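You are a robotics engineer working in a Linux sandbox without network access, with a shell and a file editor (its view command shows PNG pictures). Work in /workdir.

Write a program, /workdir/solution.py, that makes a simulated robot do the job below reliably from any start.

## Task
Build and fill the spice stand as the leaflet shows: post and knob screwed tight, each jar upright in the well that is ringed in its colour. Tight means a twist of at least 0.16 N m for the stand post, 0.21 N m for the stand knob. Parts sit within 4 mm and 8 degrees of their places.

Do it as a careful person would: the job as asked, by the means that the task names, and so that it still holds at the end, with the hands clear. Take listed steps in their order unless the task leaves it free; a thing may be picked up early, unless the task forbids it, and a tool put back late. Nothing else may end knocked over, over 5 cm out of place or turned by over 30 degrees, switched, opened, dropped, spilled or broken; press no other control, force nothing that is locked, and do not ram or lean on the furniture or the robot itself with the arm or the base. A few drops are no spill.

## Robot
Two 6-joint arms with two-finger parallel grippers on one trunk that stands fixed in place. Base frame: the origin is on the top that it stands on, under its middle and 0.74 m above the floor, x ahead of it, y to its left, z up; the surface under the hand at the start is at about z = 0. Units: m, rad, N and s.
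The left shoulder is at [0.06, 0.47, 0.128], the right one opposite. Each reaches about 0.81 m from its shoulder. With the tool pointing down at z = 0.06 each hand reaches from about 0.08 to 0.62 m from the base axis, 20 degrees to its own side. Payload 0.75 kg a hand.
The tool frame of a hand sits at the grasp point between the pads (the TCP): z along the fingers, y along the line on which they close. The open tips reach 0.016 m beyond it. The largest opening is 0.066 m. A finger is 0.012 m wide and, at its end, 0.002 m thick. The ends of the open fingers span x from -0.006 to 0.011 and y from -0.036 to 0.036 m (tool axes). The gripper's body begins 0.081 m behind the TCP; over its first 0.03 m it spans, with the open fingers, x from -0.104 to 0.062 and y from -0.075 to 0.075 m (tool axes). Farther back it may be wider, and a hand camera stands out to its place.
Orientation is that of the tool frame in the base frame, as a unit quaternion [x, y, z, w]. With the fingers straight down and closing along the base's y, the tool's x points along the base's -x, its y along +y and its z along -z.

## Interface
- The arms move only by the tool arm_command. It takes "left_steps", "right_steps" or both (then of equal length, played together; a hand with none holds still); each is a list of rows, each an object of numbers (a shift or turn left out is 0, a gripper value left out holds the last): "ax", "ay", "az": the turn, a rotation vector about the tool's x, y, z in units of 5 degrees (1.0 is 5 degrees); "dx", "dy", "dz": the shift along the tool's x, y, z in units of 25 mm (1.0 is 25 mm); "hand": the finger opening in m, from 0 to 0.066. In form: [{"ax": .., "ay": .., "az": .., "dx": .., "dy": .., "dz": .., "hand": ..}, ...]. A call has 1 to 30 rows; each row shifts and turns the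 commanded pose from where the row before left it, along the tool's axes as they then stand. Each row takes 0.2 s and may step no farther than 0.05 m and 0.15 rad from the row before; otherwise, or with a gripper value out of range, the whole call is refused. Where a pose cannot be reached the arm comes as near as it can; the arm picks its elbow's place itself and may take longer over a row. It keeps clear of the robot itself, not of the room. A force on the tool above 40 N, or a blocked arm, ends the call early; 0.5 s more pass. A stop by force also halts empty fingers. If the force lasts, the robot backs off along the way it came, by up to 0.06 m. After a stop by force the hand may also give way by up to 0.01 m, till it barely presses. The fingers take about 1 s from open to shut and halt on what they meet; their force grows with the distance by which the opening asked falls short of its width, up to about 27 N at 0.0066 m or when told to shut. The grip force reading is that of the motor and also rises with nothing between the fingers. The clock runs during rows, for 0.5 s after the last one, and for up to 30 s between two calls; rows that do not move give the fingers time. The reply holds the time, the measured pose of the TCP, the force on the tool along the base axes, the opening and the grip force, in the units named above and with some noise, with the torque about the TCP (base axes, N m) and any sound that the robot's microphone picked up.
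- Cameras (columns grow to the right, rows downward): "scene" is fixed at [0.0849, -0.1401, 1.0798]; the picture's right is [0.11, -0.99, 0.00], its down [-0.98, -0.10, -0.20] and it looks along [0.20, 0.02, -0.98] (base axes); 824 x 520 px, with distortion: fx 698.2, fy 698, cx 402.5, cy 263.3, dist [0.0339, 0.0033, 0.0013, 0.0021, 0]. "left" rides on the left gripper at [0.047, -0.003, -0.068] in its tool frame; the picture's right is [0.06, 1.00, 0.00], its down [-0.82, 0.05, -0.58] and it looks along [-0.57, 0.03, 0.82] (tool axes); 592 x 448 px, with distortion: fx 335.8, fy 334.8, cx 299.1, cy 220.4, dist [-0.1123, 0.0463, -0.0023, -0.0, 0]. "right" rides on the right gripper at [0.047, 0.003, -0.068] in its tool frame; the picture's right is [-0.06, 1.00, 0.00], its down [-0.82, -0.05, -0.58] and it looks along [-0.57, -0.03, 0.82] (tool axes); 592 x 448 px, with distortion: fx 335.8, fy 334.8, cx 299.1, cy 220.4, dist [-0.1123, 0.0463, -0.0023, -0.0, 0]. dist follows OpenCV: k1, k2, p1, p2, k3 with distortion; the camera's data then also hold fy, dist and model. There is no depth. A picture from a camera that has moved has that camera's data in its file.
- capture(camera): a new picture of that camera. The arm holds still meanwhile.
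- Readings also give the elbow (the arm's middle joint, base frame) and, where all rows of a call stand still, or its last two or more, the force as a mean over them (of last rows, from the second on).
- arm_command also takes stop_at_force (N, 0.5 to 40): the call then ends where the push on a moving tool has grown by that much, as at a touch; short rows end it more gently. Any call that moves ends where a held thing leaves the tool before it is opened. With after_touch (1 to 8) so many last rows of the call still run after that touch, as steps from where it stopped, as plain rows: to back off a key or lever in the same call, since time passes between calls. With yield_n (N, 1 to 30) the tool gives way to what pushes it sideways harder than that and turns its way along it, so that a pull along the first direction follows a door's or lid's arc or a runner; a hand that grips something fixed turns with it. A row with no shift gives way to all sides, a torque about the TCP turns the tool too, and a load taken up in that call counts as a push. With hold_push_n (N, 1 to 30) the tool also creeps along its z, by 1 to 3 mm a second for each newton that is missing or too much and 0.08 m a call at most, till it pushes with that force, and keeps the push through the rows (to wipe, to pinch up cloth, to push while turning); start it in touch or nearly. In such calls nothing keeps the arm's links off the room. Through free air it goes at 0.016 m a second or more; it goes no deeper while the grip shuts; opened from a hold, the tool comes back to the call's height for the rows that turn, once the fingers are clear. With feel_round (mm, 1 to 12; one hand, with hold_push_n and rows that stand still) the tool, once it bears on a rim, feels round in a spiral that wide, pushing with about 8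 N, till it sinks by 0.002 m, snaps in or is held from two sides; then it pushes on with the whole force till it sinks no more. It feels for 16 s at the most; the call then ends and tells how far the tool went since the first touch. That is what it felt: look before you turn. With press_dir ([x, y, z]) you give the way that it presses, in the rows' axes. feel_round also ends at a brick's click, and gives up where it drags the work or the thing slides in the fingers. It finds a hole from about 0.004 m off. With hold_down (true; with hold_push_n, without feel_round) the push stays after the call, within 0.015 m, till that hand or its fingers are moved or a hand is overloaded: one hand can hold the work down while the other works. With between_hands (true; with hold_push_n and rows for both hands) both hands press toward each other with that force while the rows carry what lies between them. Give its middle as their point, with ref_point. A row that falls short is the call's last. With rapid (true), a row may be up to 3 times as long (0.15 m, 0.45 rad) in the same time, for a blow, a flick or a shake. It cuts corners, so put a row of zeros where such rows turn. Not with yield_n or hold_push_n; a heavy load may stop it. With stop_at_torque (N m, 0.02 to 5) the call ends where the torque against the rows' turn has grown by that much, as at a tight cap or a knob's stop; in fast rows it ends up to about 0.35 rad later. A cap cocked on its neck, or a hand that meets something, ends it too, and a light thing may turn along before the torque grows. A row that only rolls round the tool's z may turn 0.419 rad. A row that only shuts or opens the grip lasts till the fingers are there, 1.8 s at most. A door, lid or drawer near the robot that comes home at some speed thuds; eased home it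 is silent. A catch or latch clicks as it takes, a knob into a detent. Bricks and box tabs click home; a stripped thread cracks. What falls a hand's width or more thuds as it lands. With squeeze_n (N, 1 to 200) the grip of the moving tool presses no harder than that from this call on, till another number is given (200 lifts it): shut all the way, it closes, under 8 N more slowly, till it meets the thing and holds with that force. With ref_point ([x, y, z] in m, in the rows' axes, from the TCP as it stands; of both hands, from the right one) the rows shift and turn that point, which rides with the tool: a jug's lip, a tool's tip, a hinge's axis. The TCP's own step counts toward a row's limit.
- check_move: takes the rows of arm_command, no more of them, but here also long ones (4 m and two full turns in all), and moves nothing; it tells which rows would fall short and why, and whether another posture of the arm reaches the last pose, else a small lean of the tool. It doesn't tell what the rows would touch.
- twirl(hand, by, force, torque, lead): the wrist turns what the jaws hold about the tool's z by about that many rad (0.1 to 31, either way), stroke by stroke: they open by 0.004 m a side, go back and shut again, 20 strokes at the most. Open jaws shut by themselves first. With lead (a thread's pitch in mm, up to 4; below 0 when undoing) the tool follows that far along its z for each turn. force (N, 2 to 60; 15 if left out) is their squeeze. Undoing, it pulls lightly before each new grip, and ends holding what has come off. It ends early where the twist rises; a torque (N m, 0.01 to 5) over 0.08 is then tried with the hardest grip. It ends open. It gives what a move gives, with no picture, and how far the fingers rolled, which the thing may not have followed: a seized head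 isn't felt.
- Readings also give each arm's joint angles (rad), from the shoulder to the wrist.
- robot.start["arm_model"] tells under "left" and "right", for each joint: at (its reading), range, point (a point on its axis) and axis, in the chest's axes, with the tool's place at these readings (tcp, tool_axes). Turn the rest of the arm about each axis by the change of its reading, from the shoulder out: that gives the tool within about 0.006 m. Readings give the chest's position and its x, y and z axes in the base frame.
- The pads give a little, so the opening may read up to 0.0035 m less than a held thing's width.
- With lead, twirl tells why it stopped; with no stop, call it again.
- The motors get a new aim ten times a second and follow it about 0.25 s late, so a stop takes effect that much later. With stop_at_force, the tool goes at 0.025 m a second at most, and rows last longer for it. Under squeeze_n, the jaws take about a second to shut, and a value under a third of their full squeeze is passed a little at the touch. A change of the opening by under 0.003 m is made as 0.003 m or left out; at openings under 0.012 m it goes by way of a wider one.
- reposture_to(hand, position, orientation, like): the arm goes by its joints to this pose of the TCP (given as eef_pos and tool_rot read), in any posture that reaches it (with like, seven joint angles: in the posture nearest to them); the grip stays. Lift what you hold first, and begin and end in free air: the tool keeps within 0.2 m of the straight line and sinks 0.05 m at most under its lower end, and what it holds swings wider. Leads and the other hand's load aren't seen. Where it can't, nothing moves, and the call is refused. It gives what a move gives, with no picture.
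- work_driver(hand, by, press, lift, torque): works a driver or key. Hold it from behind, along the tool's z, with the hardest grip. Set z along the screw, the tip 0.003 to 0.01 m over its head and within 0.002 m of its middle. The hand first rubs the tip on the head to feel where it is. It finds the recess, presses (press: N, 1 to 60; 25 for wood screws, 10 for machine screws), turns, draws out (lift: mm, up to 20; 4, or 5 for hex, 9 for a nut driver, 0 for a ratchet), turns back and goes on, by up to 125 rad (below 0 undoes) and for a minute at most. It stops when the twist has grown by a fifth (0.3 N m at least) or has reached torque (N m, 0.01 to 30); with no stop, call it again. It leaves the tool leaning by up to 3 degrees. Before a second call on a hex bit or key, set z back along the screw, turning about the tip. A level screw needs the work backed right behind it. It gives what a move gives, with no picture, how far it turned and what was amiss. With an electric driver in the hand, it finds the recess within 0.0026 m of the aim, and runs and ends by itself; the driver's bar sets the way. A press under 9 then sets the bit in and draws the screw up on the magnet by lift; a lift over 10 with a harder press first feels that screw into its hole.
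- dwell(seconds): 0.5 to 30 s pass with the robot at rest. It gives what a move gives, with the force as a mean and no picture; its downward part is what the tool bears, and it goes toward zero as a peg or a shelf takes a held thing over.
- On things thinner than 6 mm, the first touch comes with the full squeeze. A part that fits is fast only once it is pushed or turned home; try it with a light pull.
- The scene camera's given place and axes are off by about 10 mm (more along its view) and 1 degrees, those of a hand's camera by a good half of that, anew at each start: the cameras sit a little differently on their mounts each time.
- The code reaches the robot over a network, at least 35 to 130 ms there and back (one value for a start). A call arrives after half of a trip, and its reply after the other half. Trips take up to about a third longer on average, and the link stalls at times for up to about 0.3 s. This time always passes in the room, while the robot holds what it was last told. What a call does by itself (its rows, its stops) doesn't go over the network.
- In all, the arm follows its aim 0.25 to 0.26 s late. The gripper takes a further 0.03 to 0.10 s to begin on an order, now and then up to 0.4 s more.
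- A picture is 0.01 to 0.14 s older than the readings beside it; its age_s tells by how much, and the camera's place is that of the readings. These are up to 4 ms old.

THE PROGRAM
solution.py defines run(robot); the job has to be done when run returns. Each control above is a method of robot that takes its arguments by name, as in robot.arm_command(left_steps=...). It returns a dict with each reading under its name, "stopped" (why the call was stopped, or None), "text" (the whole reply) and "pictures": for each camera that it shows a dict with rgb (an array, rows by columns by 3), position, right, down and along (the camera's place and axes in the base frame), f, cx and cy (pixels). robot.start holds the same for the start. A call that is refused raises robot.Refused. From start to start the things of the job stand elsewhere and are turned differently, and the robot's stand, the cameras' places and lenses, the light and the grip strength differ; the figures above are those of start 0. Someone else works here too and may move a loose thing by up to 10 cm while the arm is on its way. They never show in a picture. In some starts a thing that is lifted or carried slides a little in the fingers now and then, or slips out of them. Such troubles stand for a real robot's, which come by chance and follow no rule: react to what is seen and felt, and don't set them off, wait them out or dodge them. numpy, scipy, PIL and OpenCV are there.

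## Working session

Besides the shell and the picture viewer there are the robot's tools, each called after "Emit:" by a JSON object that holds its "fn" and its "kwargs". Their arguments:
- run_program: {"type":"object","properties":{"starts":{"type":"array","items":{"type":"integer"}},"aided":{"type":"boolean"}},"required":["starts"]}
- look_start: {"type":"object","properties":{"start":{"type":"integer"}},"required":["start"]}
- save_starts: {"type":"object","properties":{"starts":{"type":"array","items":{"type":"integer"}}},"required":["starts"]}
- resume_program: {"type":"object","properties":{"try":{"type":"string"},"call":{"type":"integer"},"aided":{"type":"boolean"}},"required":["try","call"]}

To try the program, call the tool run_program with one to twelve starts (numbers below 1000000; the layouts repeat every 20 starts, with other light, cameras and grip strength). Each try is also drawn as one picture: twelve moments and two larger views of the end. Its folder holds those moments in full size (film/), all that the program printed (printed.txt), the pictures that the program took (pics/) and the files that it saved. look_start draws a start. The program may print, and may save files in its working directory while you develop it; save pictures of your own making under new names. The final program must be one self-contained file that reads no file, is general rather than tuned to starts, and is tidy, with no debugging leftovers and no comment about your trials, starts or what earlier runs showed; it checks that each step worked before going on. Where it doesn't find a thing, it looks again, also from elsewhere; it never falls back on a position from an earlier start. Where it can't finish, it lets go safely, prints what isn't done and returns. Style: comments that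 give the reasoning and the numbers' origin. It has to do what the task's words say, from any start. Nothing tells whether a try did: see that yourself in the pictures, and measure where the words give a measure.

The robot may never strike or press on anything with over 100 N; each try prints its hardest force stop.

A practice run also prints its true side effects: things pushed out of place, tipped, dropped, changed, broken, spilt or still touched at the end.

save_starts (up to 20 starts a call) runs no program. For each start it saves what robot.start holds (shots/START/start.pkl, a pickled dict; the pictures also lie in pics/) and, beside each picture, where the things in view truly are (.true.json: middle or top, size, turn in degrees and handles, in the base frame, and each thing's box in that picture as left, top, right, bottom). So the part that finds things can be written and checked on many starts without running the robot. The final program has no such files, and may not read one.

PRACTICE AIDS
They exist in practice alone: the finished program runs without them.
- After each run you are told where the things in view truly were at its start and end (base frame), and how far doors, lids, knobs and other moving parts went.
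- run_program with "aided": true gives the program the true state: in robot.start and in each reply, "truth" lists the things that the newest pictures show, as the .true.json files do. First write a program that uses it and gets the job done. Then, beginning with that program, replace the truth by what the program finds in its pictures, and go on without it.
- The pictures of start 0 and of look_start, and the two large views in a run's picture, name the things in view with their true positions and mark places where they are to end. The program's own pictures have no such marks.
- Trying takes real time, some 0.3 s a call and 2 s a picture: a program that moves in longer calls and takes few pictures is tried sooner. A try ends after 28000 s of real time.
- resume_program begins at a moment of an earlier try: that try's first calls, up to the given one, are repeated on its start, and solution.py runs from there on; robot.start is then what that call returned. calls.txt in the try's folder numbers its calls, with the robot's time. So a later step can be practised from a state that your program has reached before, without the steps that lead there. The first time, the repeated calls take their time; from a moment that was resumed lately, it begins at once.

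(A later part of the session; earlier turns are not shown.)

Emit:
{"fn": "run_program", "kwargs": {"starts": [4], "aided": true}}

```text
start 4: the program ran to its end; ended at 35 s after 34 calls; force stops 0; side effects: none; picture: runs/003_start4/film.png
truly, at the start (base frame, m): spice stand foot middle [0.332, -0.062, 0.022], turned -86.0 degrees; spice tier middle [0.33, -0.396, 0.014], turned -63.0 degrees; green oregano jar middle [0.34, 0.226, 0.042], turned -4.0 degrees; white sea salt jar middle [0.262, 0.295, 0.042], turned 3.0 degrees; red paprika jar middle [0.418, 0.158, 0.042], turned 10.0 degrees; blue thyme jar middle [0.334, 0.37, 0.042], turned 17.0 degrees; yellow mustard jar middle [0.412, 0.302, 0.042], turned -4.0 degrees; brown cumin jar middle [0.268, 0.151, 0.042], turned 3.0 degrees; orange cayenne jar middle [0.259, 0.367, 0.042], turned 10.0 degrees; purple sage jar middle [0.343, 0.155, 0.042], turned 17.0 degrees; black allspice jar middle [0.265, 0.223, 0.042], turned -4.0 degrees; teal parsley jar middle [0.408, 0.374, 0.042], turned 3.0 degrees; pink ginger jar middle [0.337, 0.298, 0.042], turned 10.0 degrees; stand post middle [0.38, -0.254, 0.074], turned -88.0 degrees; stand knob middle [0.27, -0.258, 0.023], turned -88.0 degrees; cream parts tray middle [0.329, -0.356, 0.01], turned -88.0 degrees
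truly, at the end (base frame, m): spice stand foot middle [0.332, -0.062, 0.022], turned -86.0 degrees; spice tier middle [0.33, -0.396, 0.014], turned -63.0 degrees; green oregano jar middle [0.34, 0.226, 0.042], turned -4.0 degrees; white sea salt jar middle [0.262, 0.295, 0.042], turned 3.0 degrees; red paprika jar middle [0.418, 0.158, 0.042], turned 10.0 degrees; blue thyme jar middle [0.334, 0.37, 0.042], turned 17.0 degrees; yellow mustard jar middle [0.412, 0.302, 0.042], turned -4.0 degrees; brown cumin jar middle [0.268, 0.151, 0.042], turned 3.0 degrees; orange cayenne jar middle [0.259, 0.367, 0.042], turned 10.0 degrees; purple sage jar middle [0.343, 0.155, 0.042], turned 17.0 degrees; black allspice jar middle [0.265, 0.223, 0.042], turned -4.0 degrees; teal parsley jar middle [0.408, 0.374, 0.042], turned 3.0 degrees; pink ginger jar middle [0.337, 0.298, 0.042], turned 10.0 degrees; stand post middle [0.38, -0.254, 0.074], turned -88.0 degrees; stand knob middle [0.27, -0.258, 0.023], turned -88.0 degrees; pale blue jar tray middle [0.338, 0.262, 0.006], turned -88.0 degrees
ft hand would fall short': 'row 1 (row 1: the arm is stretched; short by 0.247 m and 0.0 rad; no clear posture reaches the last pose from here)', 'truth': [{'name': 'spice stand foot', 'centre': [0.332, -0.062, 0.022], 'size': [0.196, 0.196, 0.044], 'yaw': -86.0, 'tilt': 0, 'foot_top_z': [0.0, 0.044]}, {'name': 'spice tier', 'centre': [0.33, -0.396, 0.014], 'size': [0.176, 0.176, 0.02], 'yaw': -63.0, 'tilt': 0, 'foot_top_z': [0.004, 0.024]}, {'name': 'green oregano jar', 'centre': [0.34, 0.226, 0.042], 'size': [0.04, 0.04, 0.076], 'yaw': -4.0, 'tilt': 0, 'foot_top_z': [0.004, 0.081]}, {'name': 'white sea salt jar', 'centre': [0.262, 0.295, 0.042], 'size': [0.04, 0.04, 0.076], 'yaw':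 3.0, 'tilt': 0, 'foot_top_z': [0.004, 0.081]}, {'name': 'red paprika jar', 'centre': [0.418, 0.158, 0.042], 'size': [0.04, 0.04, 0.076], 'yaw': 10.0, 'tilt': 0, 'foot_top_z': [0.004, 0.081]}, {'name': 'blue thyme jar', 'centre': [0.334, 0.37, 0.042], 'size': [0.04, 0.04, 0.076], 'yaw': 17.0, 'tilt': 0, 'foot_top_z': [0.004, 0.081]}, {'name': 'yellow mustard jar', 'centre': [0.412, 0.302, 0.042], 'size': [0.04, 0.04, 0.076], 'yaw': -4.0, 'tilt': 0, 'foot_top_z': [0.004, 0.081]}, {'name': 'brown cumin jar', 'centre': [0.268, 0.151, 0.042], 'size': [0.04, 0.04, 0.076], 'yaw': 3.0, 'tilt': 0, 'foot_top_z': [0.004, 0.081]}, {'name': 'orange cayenne jar', 'centre': [0.259, 0.367, 0.042], 'size': [0.04, 0.04, 0.076], 'yaw': 10.0, 'tilt': 0, 'foot_top_z': [0.004, 0.081]}, {'name': 'purple sage jar', 'centre': [0.343, 0.155, 0.042], 'size': [0.04, 0.04, 0.076], 'yaw': 17.0, 'tilt': 0, 'foot_top_z': [0.004, 0.081]}, {'name': 'black allspice jar', 'centre': [0.265, 0.223, 0.042], 'size': [0.04, 0.04, 0.076], 'yaw': -4.0, 'tilt': 0, 'foot_top_z': [0.004, 0.081]}, {'name': 'teal parsley jar', 'centre': [0.408, 0.374, 0.042], 'size': [0.04, 0.04, 0.076], 'yaw': 3.0, 'tilt': 0, 'foot_top_z': [0.004, 0.081]}, {'name': 'pink ginger jar', 'centre': [0.337, 0.298, 0.042], 'size': [0.04, 0.04, 0.076], 'yaw': 10.0, 'tilt': 0, 'foot_top_z': [0.004, 0.081]}, {'name': 'stand post', 'centre': [0.38, -0.254, 0.074], 'size': [0.042, 0.042, 0.139], 'yaw': -88.0, 'tilt': 0, 'foot_top_z': [0.004, 0.143]}, {'name': 'stand knob', 'centre': [0.27, -0.258, 0.023], 'size': [0.032, 0.032, 0.037], 'yaw': -88.0, 'tilt': 0, 'foot_top_z': [0.004, 0.041]}, {'name': 'pale blue jar tray', 'centre': [0.338, 0.262, 0.006], 'size': [0.31, 0.26, 0.012], 'yaw': -88.0, 'tilt': 0, 'foot_top_z': [0.0, 0.012]}], 'pictures':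 {}}
```

```bash
cd /workdir; ls runs/003_start4 runs/003_start4/*/; cut -c1-400 runs/003_start4/printed.txt; cat runs/003_start4/calls.txt | cut -c1-200 | head -20
```

```text
runs/003_start4:
calls.txt
film
film.png
log.pkl
pics
printed.txt
solution.py

runs/003_start4/film/:
00_0s.png
01_6s.png
02_6s.png
03_11s.png
04_17s.png
05_23s.png
06_23s.png
07_31s.png
08_31s.png
09_35s.png
10_35s.png
11_35s.png

runs/003_start4/pics/:
000_left.json
000_left.png
000_right.json
000_right.png
000_scene.json
000_scene.png
002_right.json
002_right.png
004_right.json
004_right.png
007_right.json
007_right.png
009_right.json
009_right.png
011_right.json
011_right.png
014_right.json
014_right.png
016_right.json
016_right.png
020_right.json
020_right.png
022_right.json
022_right.png
024_right.json
024_right.png
026_right.json
026_right.png
031_left.json
031_left.png
034_left.json
034_left.png
035_scene.json
035_scene.png
037_left.json
037_left.png
038_scene.json
038_scene.png
/workdir/runs/003_start4 ['.link', 'solution.py', 'printed.txt', 'pics'] True ['Refused', 'start']
right cmd [ 0.33 -0.2   0.28] err [ 0.002  -0.0043 -0.0016] [-0.2987 -0.2853  0.0359] None [-4.3, -4.2, -4.5] 2.6 []
time_s: 2.6
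left_eef_pos: [0.2824, 0.3089, 0.3492]
left_tool_rot: [0.0, 1.0, 0.002, -0.003]
left_contact_force: [-1.3, 0.7, -3.0]
left_ft_torque: [-0.08, -0.14, 0.0]
left_finger_gap: 0.066
left_grasp_force: 0.0
left_joint angles: [0.625, -0.199, 0.0, 1.377, 0.003, 1.972, 0.627]
left_elbow: [0.0589, 0.4711, 0.434]
right_eef_pos: [0.332, -0.2043, 0.2784]
right_tool_rot: [-0.174, 0.985, -0.003, 0.002]
right_contact_force: [-4.3, -4.2, -4.5]
right_ft_torque: [0.11, -0.1, 0.04]
right_finger_gap: 0.066
right_grasp_force: 0.1
right_joint angles: [0.777, 0.089, 0.0, 1.293, -0.007, 1.761, 0.426]
right_elbow: [0.1211, -0.41, 0.422]
right joints allow a turn about the tool's z of: [2.618, -3.491]
chest position: [0.0, -0.0001, 0.1279]
chest axes: [[1.0, 0.0, 0.0], [0.0, 1.0, 0.0], [0.0, 0.0, 1.0]]
dict_keys(['stopped', 'text', 'time_s', 'left_eef_pos', 'left_tool_rot', 'left_contact_force', 'left_ft_torque', 'left_finger_gap', 'left_grasp_force', 'left_joint angles', 'left_elbow', 'right_eef_pos', 'right_tool_rot', 'right_contact_force', 'right_ft_torque', 'right_finger_gap', 'right_grasp_force', 'right_joint angles', 'right_elbow', "right joints allow a turn about the tool's z of", 'chest 
taken
dict_keys(['stopped', 'text', 'taken', 'truth', 'pictures'])
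right cmd [ 0.42 -0.16  0.26] err [-0.0018 -0.0019  0.0019] [-0.1367 -0.07    0.0871] None [-0.5, -1.5, 0.9] 4.3 []
right cmd [ 0.47 -0.19  0.19] err [-0.0016  0.0015  0.005 ] [ 0.0248 -0.6542 -0.1119] None [0.9, 0.7, 2.7] 5.8 []
right cmd [ 0.47 -0.02  0.19] err [ 0.0008 -0.0012 -0.0021] [-0.1989 -0.2937 -0.1614] None [-3.7, -5.7, -1.5] 7.8 []
right cmd [ 0.35 -0.08  0.2 ] err [ 0.0034  0.0034 -0.0163] [-1.9778  0.3001 -0.3437] None [5.8, 9.3, 1.7] 9.7 []
right cmd [ 0.3  -0.08  0.12] err [ 0.0023 -0.0006 -0.0149] [-2.4002  0.5435 -0.2036] None [5.5, 8.3, 0.0] 11.2 []
right cmd [ 0.26 -0.12  0.1 ] err [ 0.0019 -0.0005 -0.0095] [-1.7971  0.1211 -0.1635] None [3.3, 5.8, -0.2] 12.5 []
right cmd [ 0.26 -0.12  0.22] err [-0.002  -0.0031 -0.0036] [-0.4503 -0.7738  0.1327] None [-3.1, -5.0, -2.2] 14.0 []
right cmd [ 0.3  -0.39  0.2 ] err [ 0.0015  0.0024 -0.0031] [-0.4584  0.3438  0.2292] None [4.8, 1.1, 2.2] 16.6 []
right cmd [ 0.3  -0.39  0.1 ] err [0.0039 0.001  0.0051] [ 0.     -1.0313 -0.1146] None [0.5, 0.1, 3.3] 18.1 []
right cmd [ 0.27 -0.26  0.15] err [-0.0005 -0.0026 -0.0014] [-0.3185 -0.1487 -0.1725] None [-2.8, -3.9, -2.0] 19.8 []
right cmd [ 0.22 -0.26  0.08] err [ 0.0041 -0.0005  0.0043] [ 0.2589 -0.4901 -0.5237] None [-0.3, 0.6, 3.9] 21.1 []
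right cmd [ 0.25 -0.26  0.2 ] err [-0.0007 -0.0006  0.0019] [-0.2292 -0.9167  0.1146] None [-3.3, -2.4, -3.2] 22.9 []
right cmd [ 0.3  -0.08  0.2 ] err [ 0.0003 -0.002  -0.0039] [-0.8104 -0.4862 -0.4862] None [-3.9, -5.9, -3.1] 26.2 []
left cmd [0.27 0.3  0.22] err [ 0.0001 -0.001  -0.0001] [0.8021 0.8021 0.2292] None [3.9, -2.8, 2.5] 27.8 []
left cmd [0.27 0.15 0.25] err [-0.0031  0.0021 -0.0013] [ 0.6451 -0.0877  0.2117] None [-3.7, 2.6, -1.8] 31.2 []
right cmd [ 0.3  -0.08  0.2 ] err [ 0.0003 -0.0009 -0.0023] [-0.9167 -0.4584  0.2292] None [-0.1, -2.3, 0.3] 34.6 []
{'stopped': None, 'text': 'left hand would fall short: row 1 (row 1: the arm is stretched; short by 0.247 m and 0.0 rad; no clear posture reaches the last pose from here)', 'left hand would fall short': 'row 1 (row 1: the arm is stretched; short by 0.247 m and 0.0 rad; no clear posture reaches the last pose from here)', 'truth': [{'name': 'spice stand foot', 'centre': [0.332, -0.062, 0.022], 'size
1 2.6 s arm_command
2 2.7 s capture
3 4.3 s arm_command
4 4.4 s capture
5 5.8 s arm_command
6 5.9 s capture
7 7.8 s arm_command
8 7.9 s capture
9 9.7 s arm_command
10 9.8 s capture
11 11.2 s arm_command
12 11.3 s capture
13 12.5 s arm_command
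14 12.6 s capture
15 14.0 s arm_command
16 16.6 s arm_command
17 16.6 s capture
18 18.1 s arm_command
19 18.1 s capture
20 19.8 s arm_command
```

View /workdir/runs/003_start4/film.png

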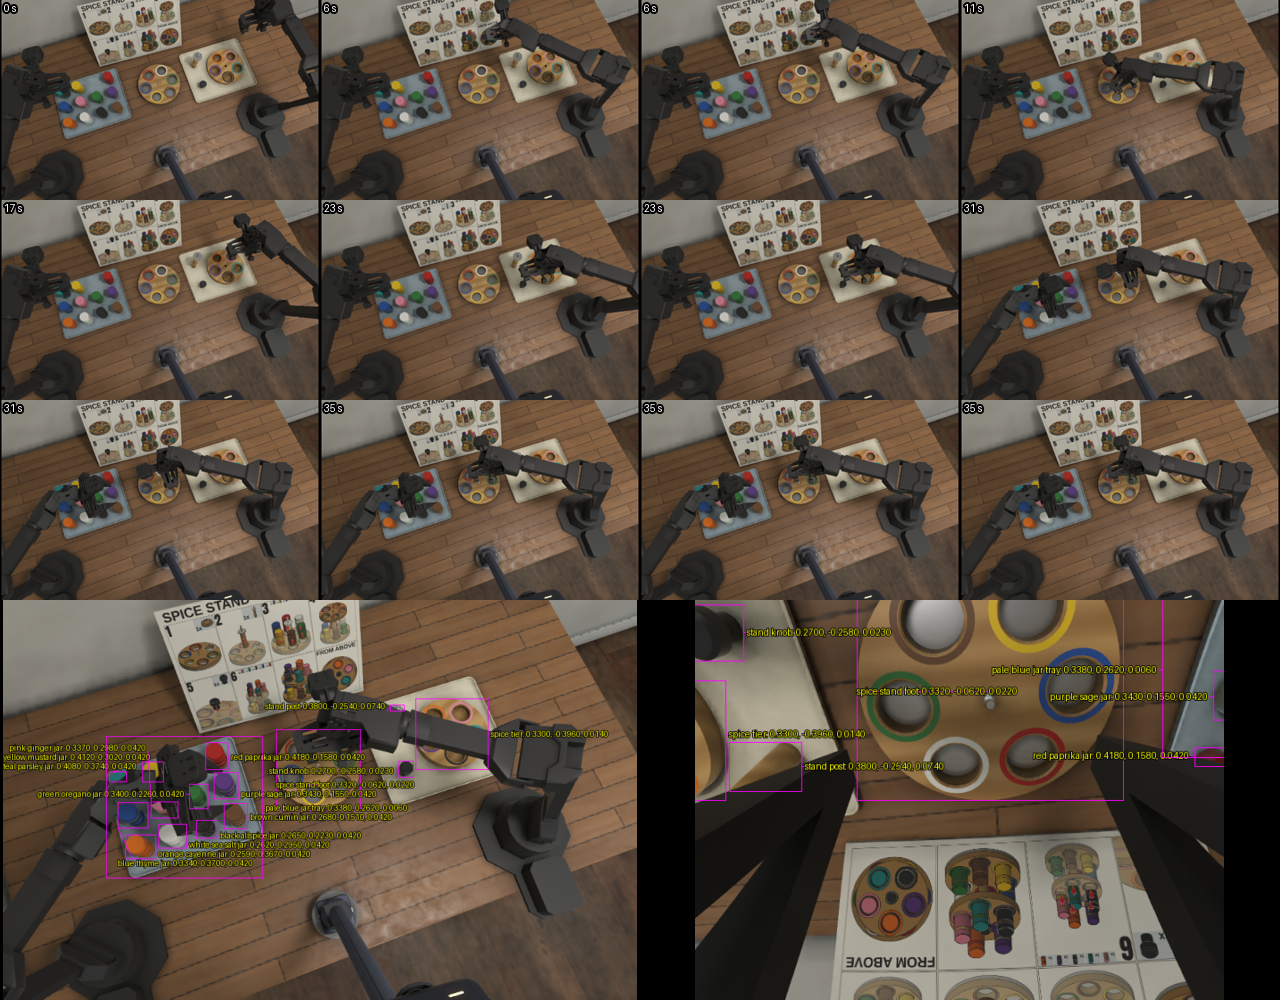

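```bash
cd /workdir; cat > mont.py <<'EOF'
import sys
from PIL import Image, ImageDraw
def mont(files,out,cols=3,rot=False,scale=1.0,crop=None):
    ims=[Image.open(f).convert('RGB') for f in files]
    if crop: ims=[i.crop(crop) for i in ims]
    if rot: ims=[i.rotate(180) for i in ims]
    w=int(max(i.width for i in ims)*scale);h=int(max(i.height for i in ims)*scale)
    M=Image.new('RGB',(w*cols,h*((len(ims)+cols-1)//cols)))
    for k,i in enumerate(ims):
        i=i.resize((int(i.width*scale),int(i.height*scale)),Image.LANCZOS)
        ImageDraw.Draw(i).text((3,3),files[k].split('/')[-1],fill=(255,255,0))
        M.paste(i,(w*(k%cols),h*(k//cols)))
    M.save(out)
if __name__=='__main__':
    import argparse
    a=argparse.ArgumentParser();a.add_argument('out');a.add_argument('files',nargs='+');a.add_argument('-c',type=int,default=3);a.add_argument('-r',action='store_true');a.add_argument('-s',type=float,default=1);a.add_argument('--crop')
    a=a.parse_args(); mont(a.files,a.out,a.c,a.r,a.s,tuple(map(int,a.crop.split(','))) if a.crop else None)
EOF
P=runs/003_start4/pics; python3 mont.py tmp/a.png $P/0{04,07,09,11,14,16}_right.png -r; python3 mont.py tmp/b.png $P/0{20,22,24,26}_right.png $P/0{31,34}_left.png -r
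```

```text
(no output)
```

View /workdir/tmp/a.png

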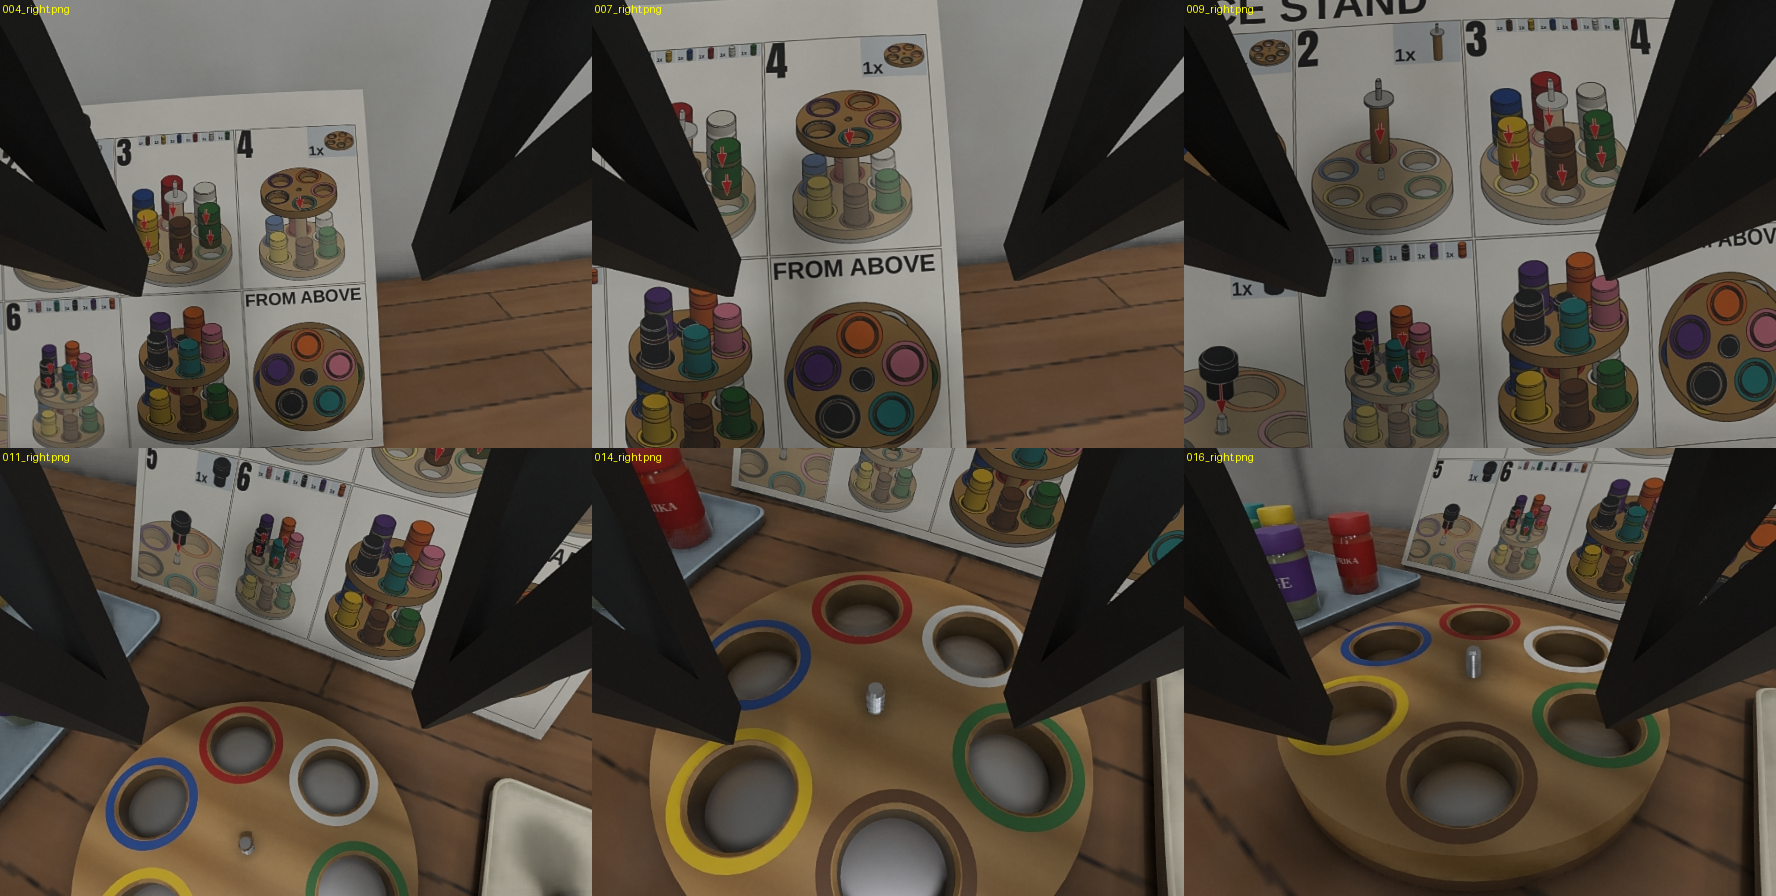

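View /workdir/tmp/b.png

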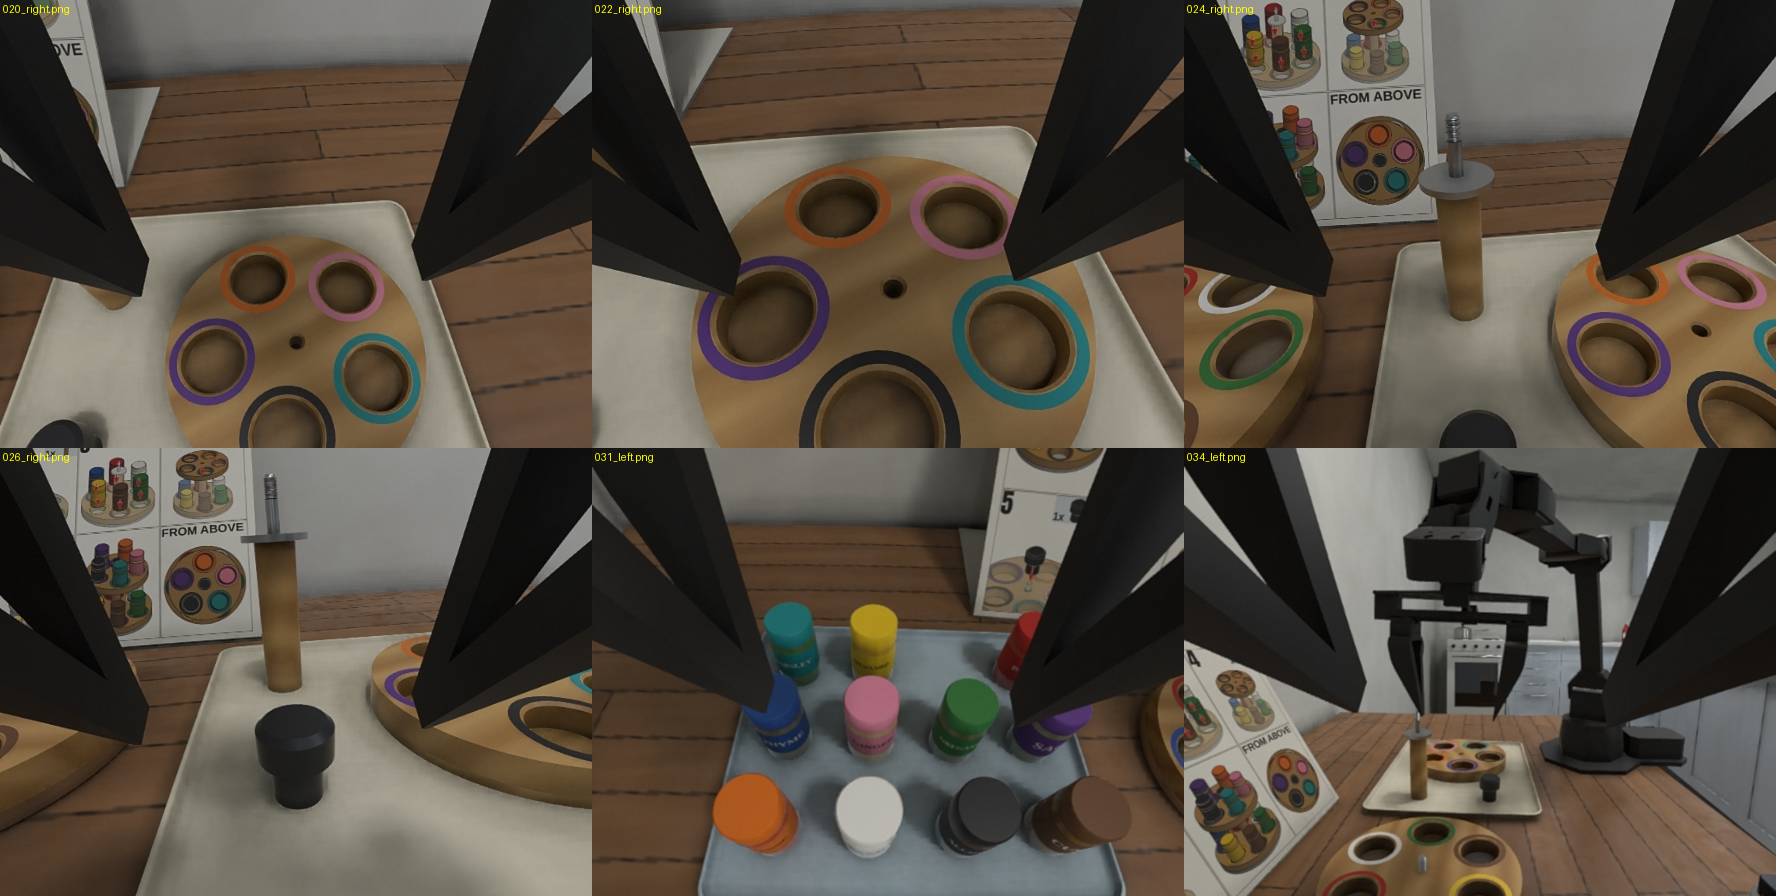

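```bash
cd /workdir; P=runs/003_start4/pics; python3 mont.py tmp/a.png $P/0{34,37}_left.png -r -c 2 -s 2.6 --crop 150,100,450,448; python3 mont.py tmp/b.png $P/007_right.png -r -c 1 -s 4 --crop 200,0,580,250
```

```text
(no output)
```

View /workdir/tmp/a.png

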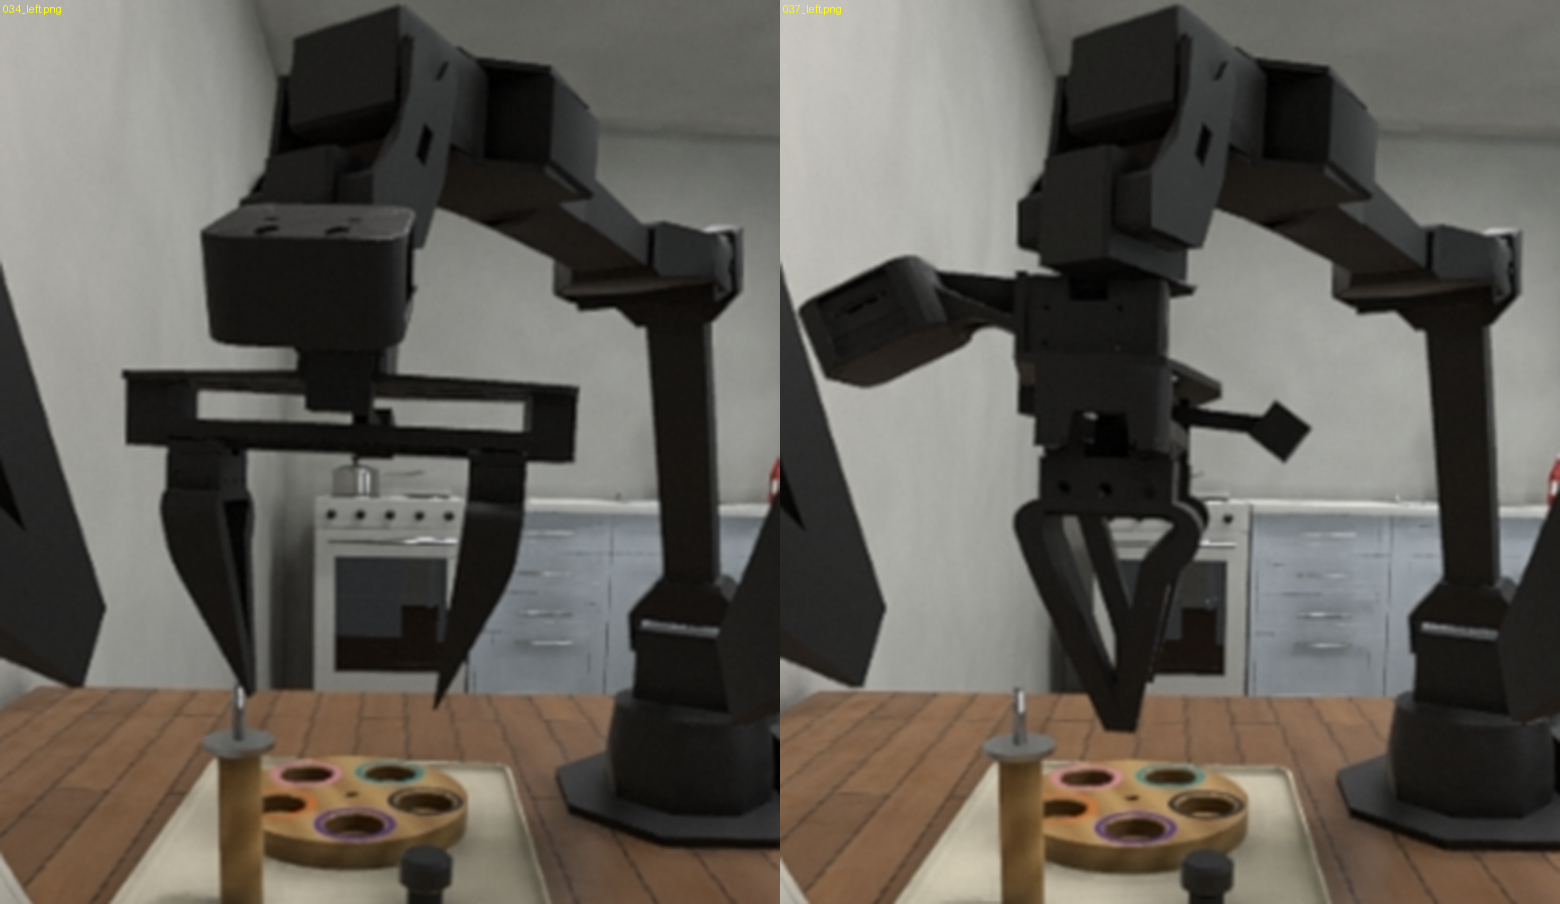

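View /workdir/tmp/b.png

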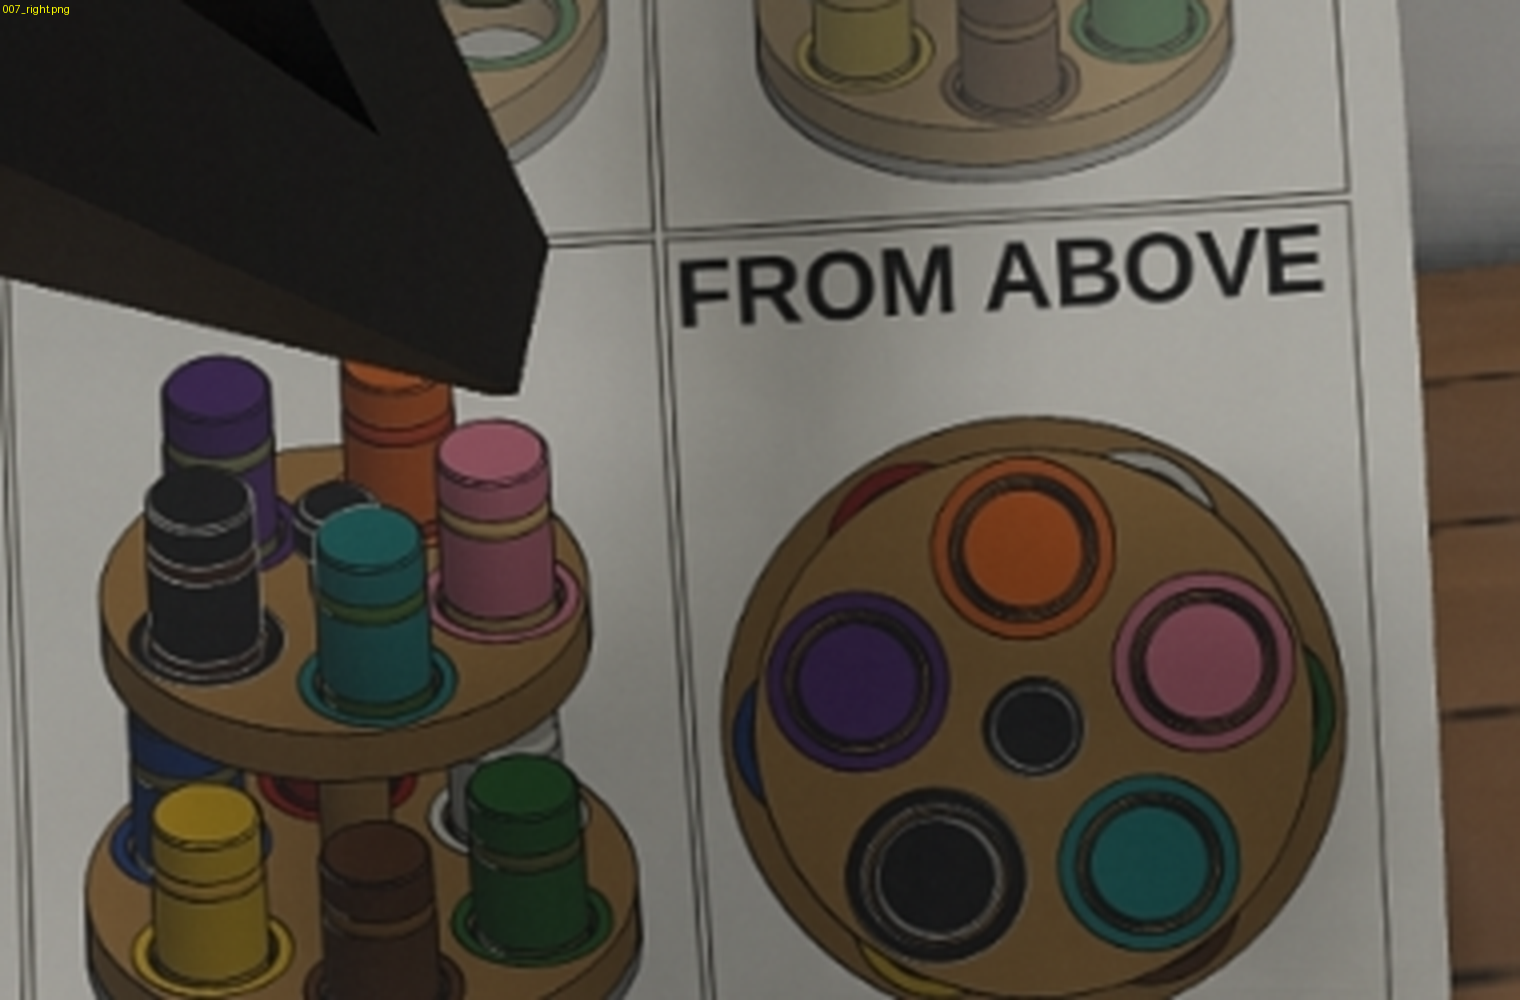

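```bash
cd /workdir; cat > geo.py <<'EOF'
import numpy as np, cv2, json, pickle
from scipy.spatial.transform import Rotation as Ro
from scipy.optimize import least_squares
from scipy import ndimage as ndi
np.set_printoptions(precision=4, suppress=True, linewidth=200)
def loadpic(path):
    d=json.load(open(path[:-4]+'.json')); d['rgb']=cv2.imread(path)[:,:,::-1].copy(); return d
def campose(d):
    R=np.array([d['right'],d['down'],d['along']],float).T
    U,_,V=np.linalg.svd(R); return np.array(d['position'],float),U@V
def projc(d,P):
    x=P[...,0]/P[...,2];y=P[...,1]/P[...,2];r=x*x+y*y
    k1,k2,p1,p2,k3=d['dist'];g=1+r*(k1+r*(k2+r*k3))
    return np.stack([d['cx']+d['f']*(x*g+2*p1*x*y+p2*(r+2*x*x)),d['cy']+d['fy']*(y*g+p1*(r+2*y*y)+2*p2*x*y)],-1)
def proj(d,c,R,P): return projc(d,(P-c)@R)
def rays(d,uv):
    K=np.array([[d['f'],0,d['cx']],[0,d['fy'],d['cy']],[0,0,1]])
    q=cv2.undistortPointsIter(np.asarray(uv,float).reshape(-1,1,2),K,np.array(d['dist'],float),None,None,(3,30,1e-9)).reshape(-1,2)
    return np.c_[q,np.ones(len(q))]
def rect(d,c,R,z,x0,y0,half,res):
    g=np.arange(-half,half,res); X,Y=np.meshgrid(x0-g,y0-g,indexing='ij')
    uv=proj(d,c,R,np.stack([X,Y,np.full_like(X,z)],-1)).astype(np.float32)
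    return cv2.remap(d['rgb'],uv[...,0],uv[...,1],cv2.INTER_CUBIC)
EOF
python3 -c "
from geo import *
P='runs/003_start4/pics/'
o=[]
for n in ['011_right','014_right','016_right']:
    d=loadpic(P+n+'.png'); o.append(rect(d,*campose(d),0.03,0.332,-0.062,0.13,0.0005))
o2=[]
for n in ['020_right','022_right','024_right']:
    d=loadpic(P+n+'.png'); o2.append(rect(d,*campose(d),0.024,0.33,-0.396,0.13,0.0005))
im=np.vstack([np.hstack(o),np.hstack(o2)])
for i in range(3):
  for j in range(2): cv2.drawMarker(im,(260+520*i,260+520*j),(0,255,0))
cv2.imwrite('tmp/a.png',im[:,:,::-1])
"
```

```text
(no output)
```

View /workdir/tmp/a.png

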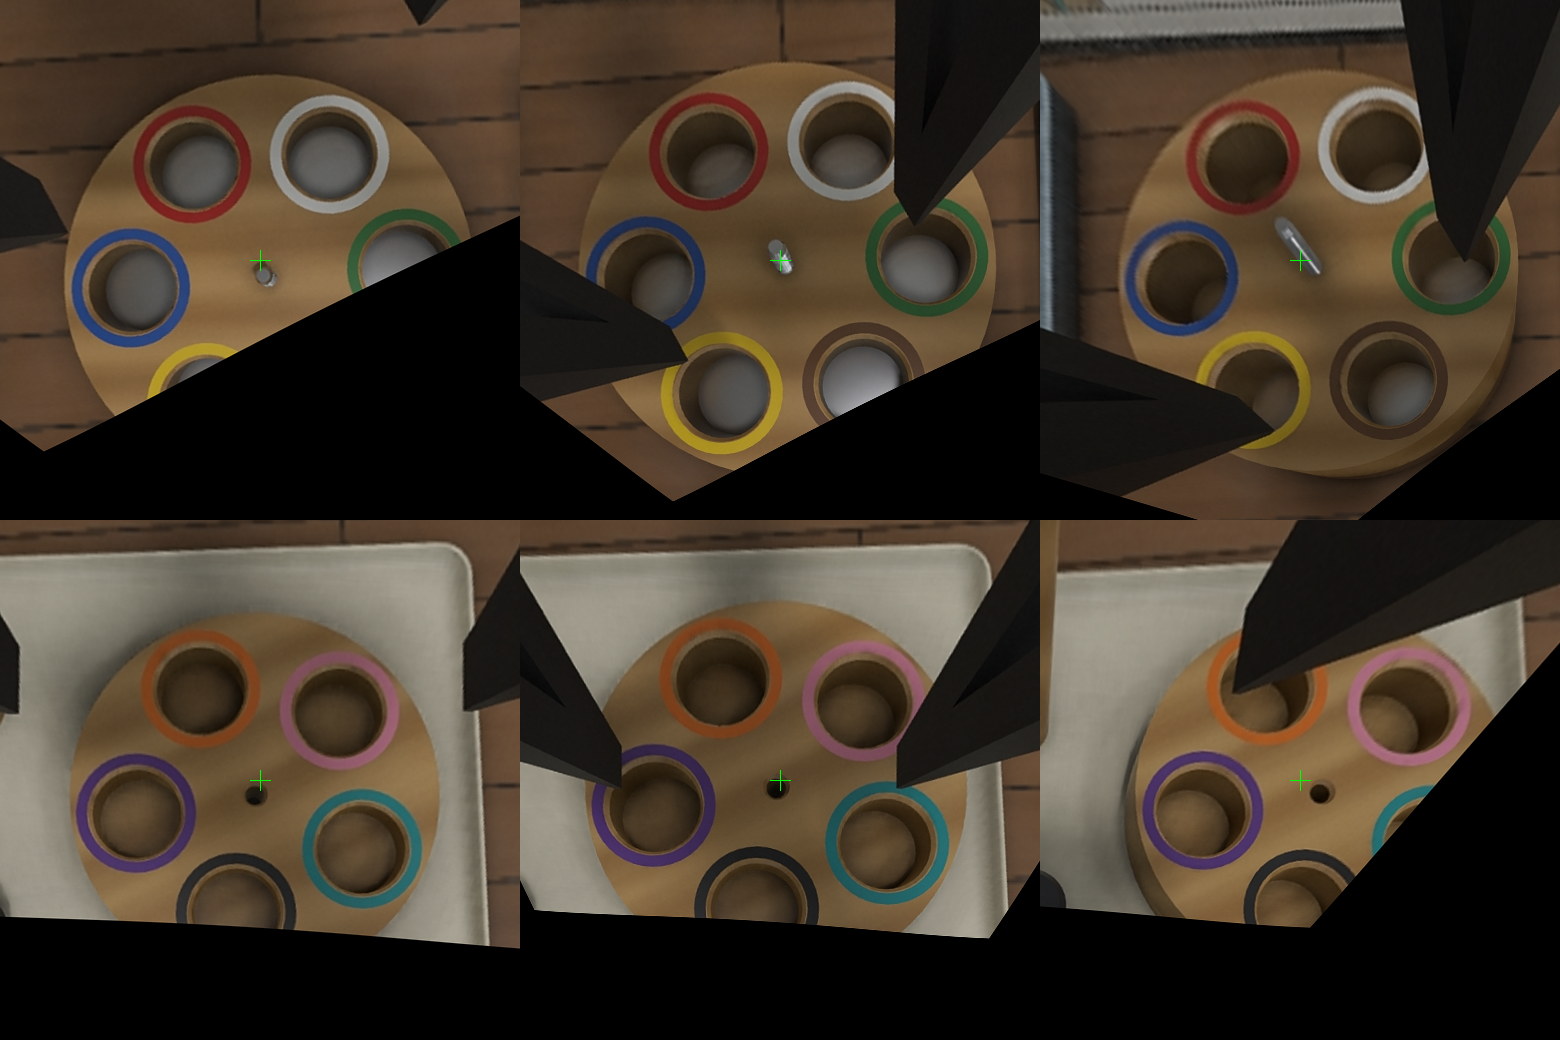

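```bash
cd /workdir; python3 mont.py tmp/a.png $(for i in 0 1 2 3 5 6 7 8 9 10 11 12 14 15 16 17; do echo shots/$i/pics/000_right.png; done) -r -c 4 -s 0.7; python3 mont.py tmp/b.png $(for i in 0 1 2 4 5 6 7 8 9 10 11 12 13 15 16 17; do echo shots/$i/pics/000_left.png; done) -r -c 4 -s 0.7
```

```text
(no output)
```

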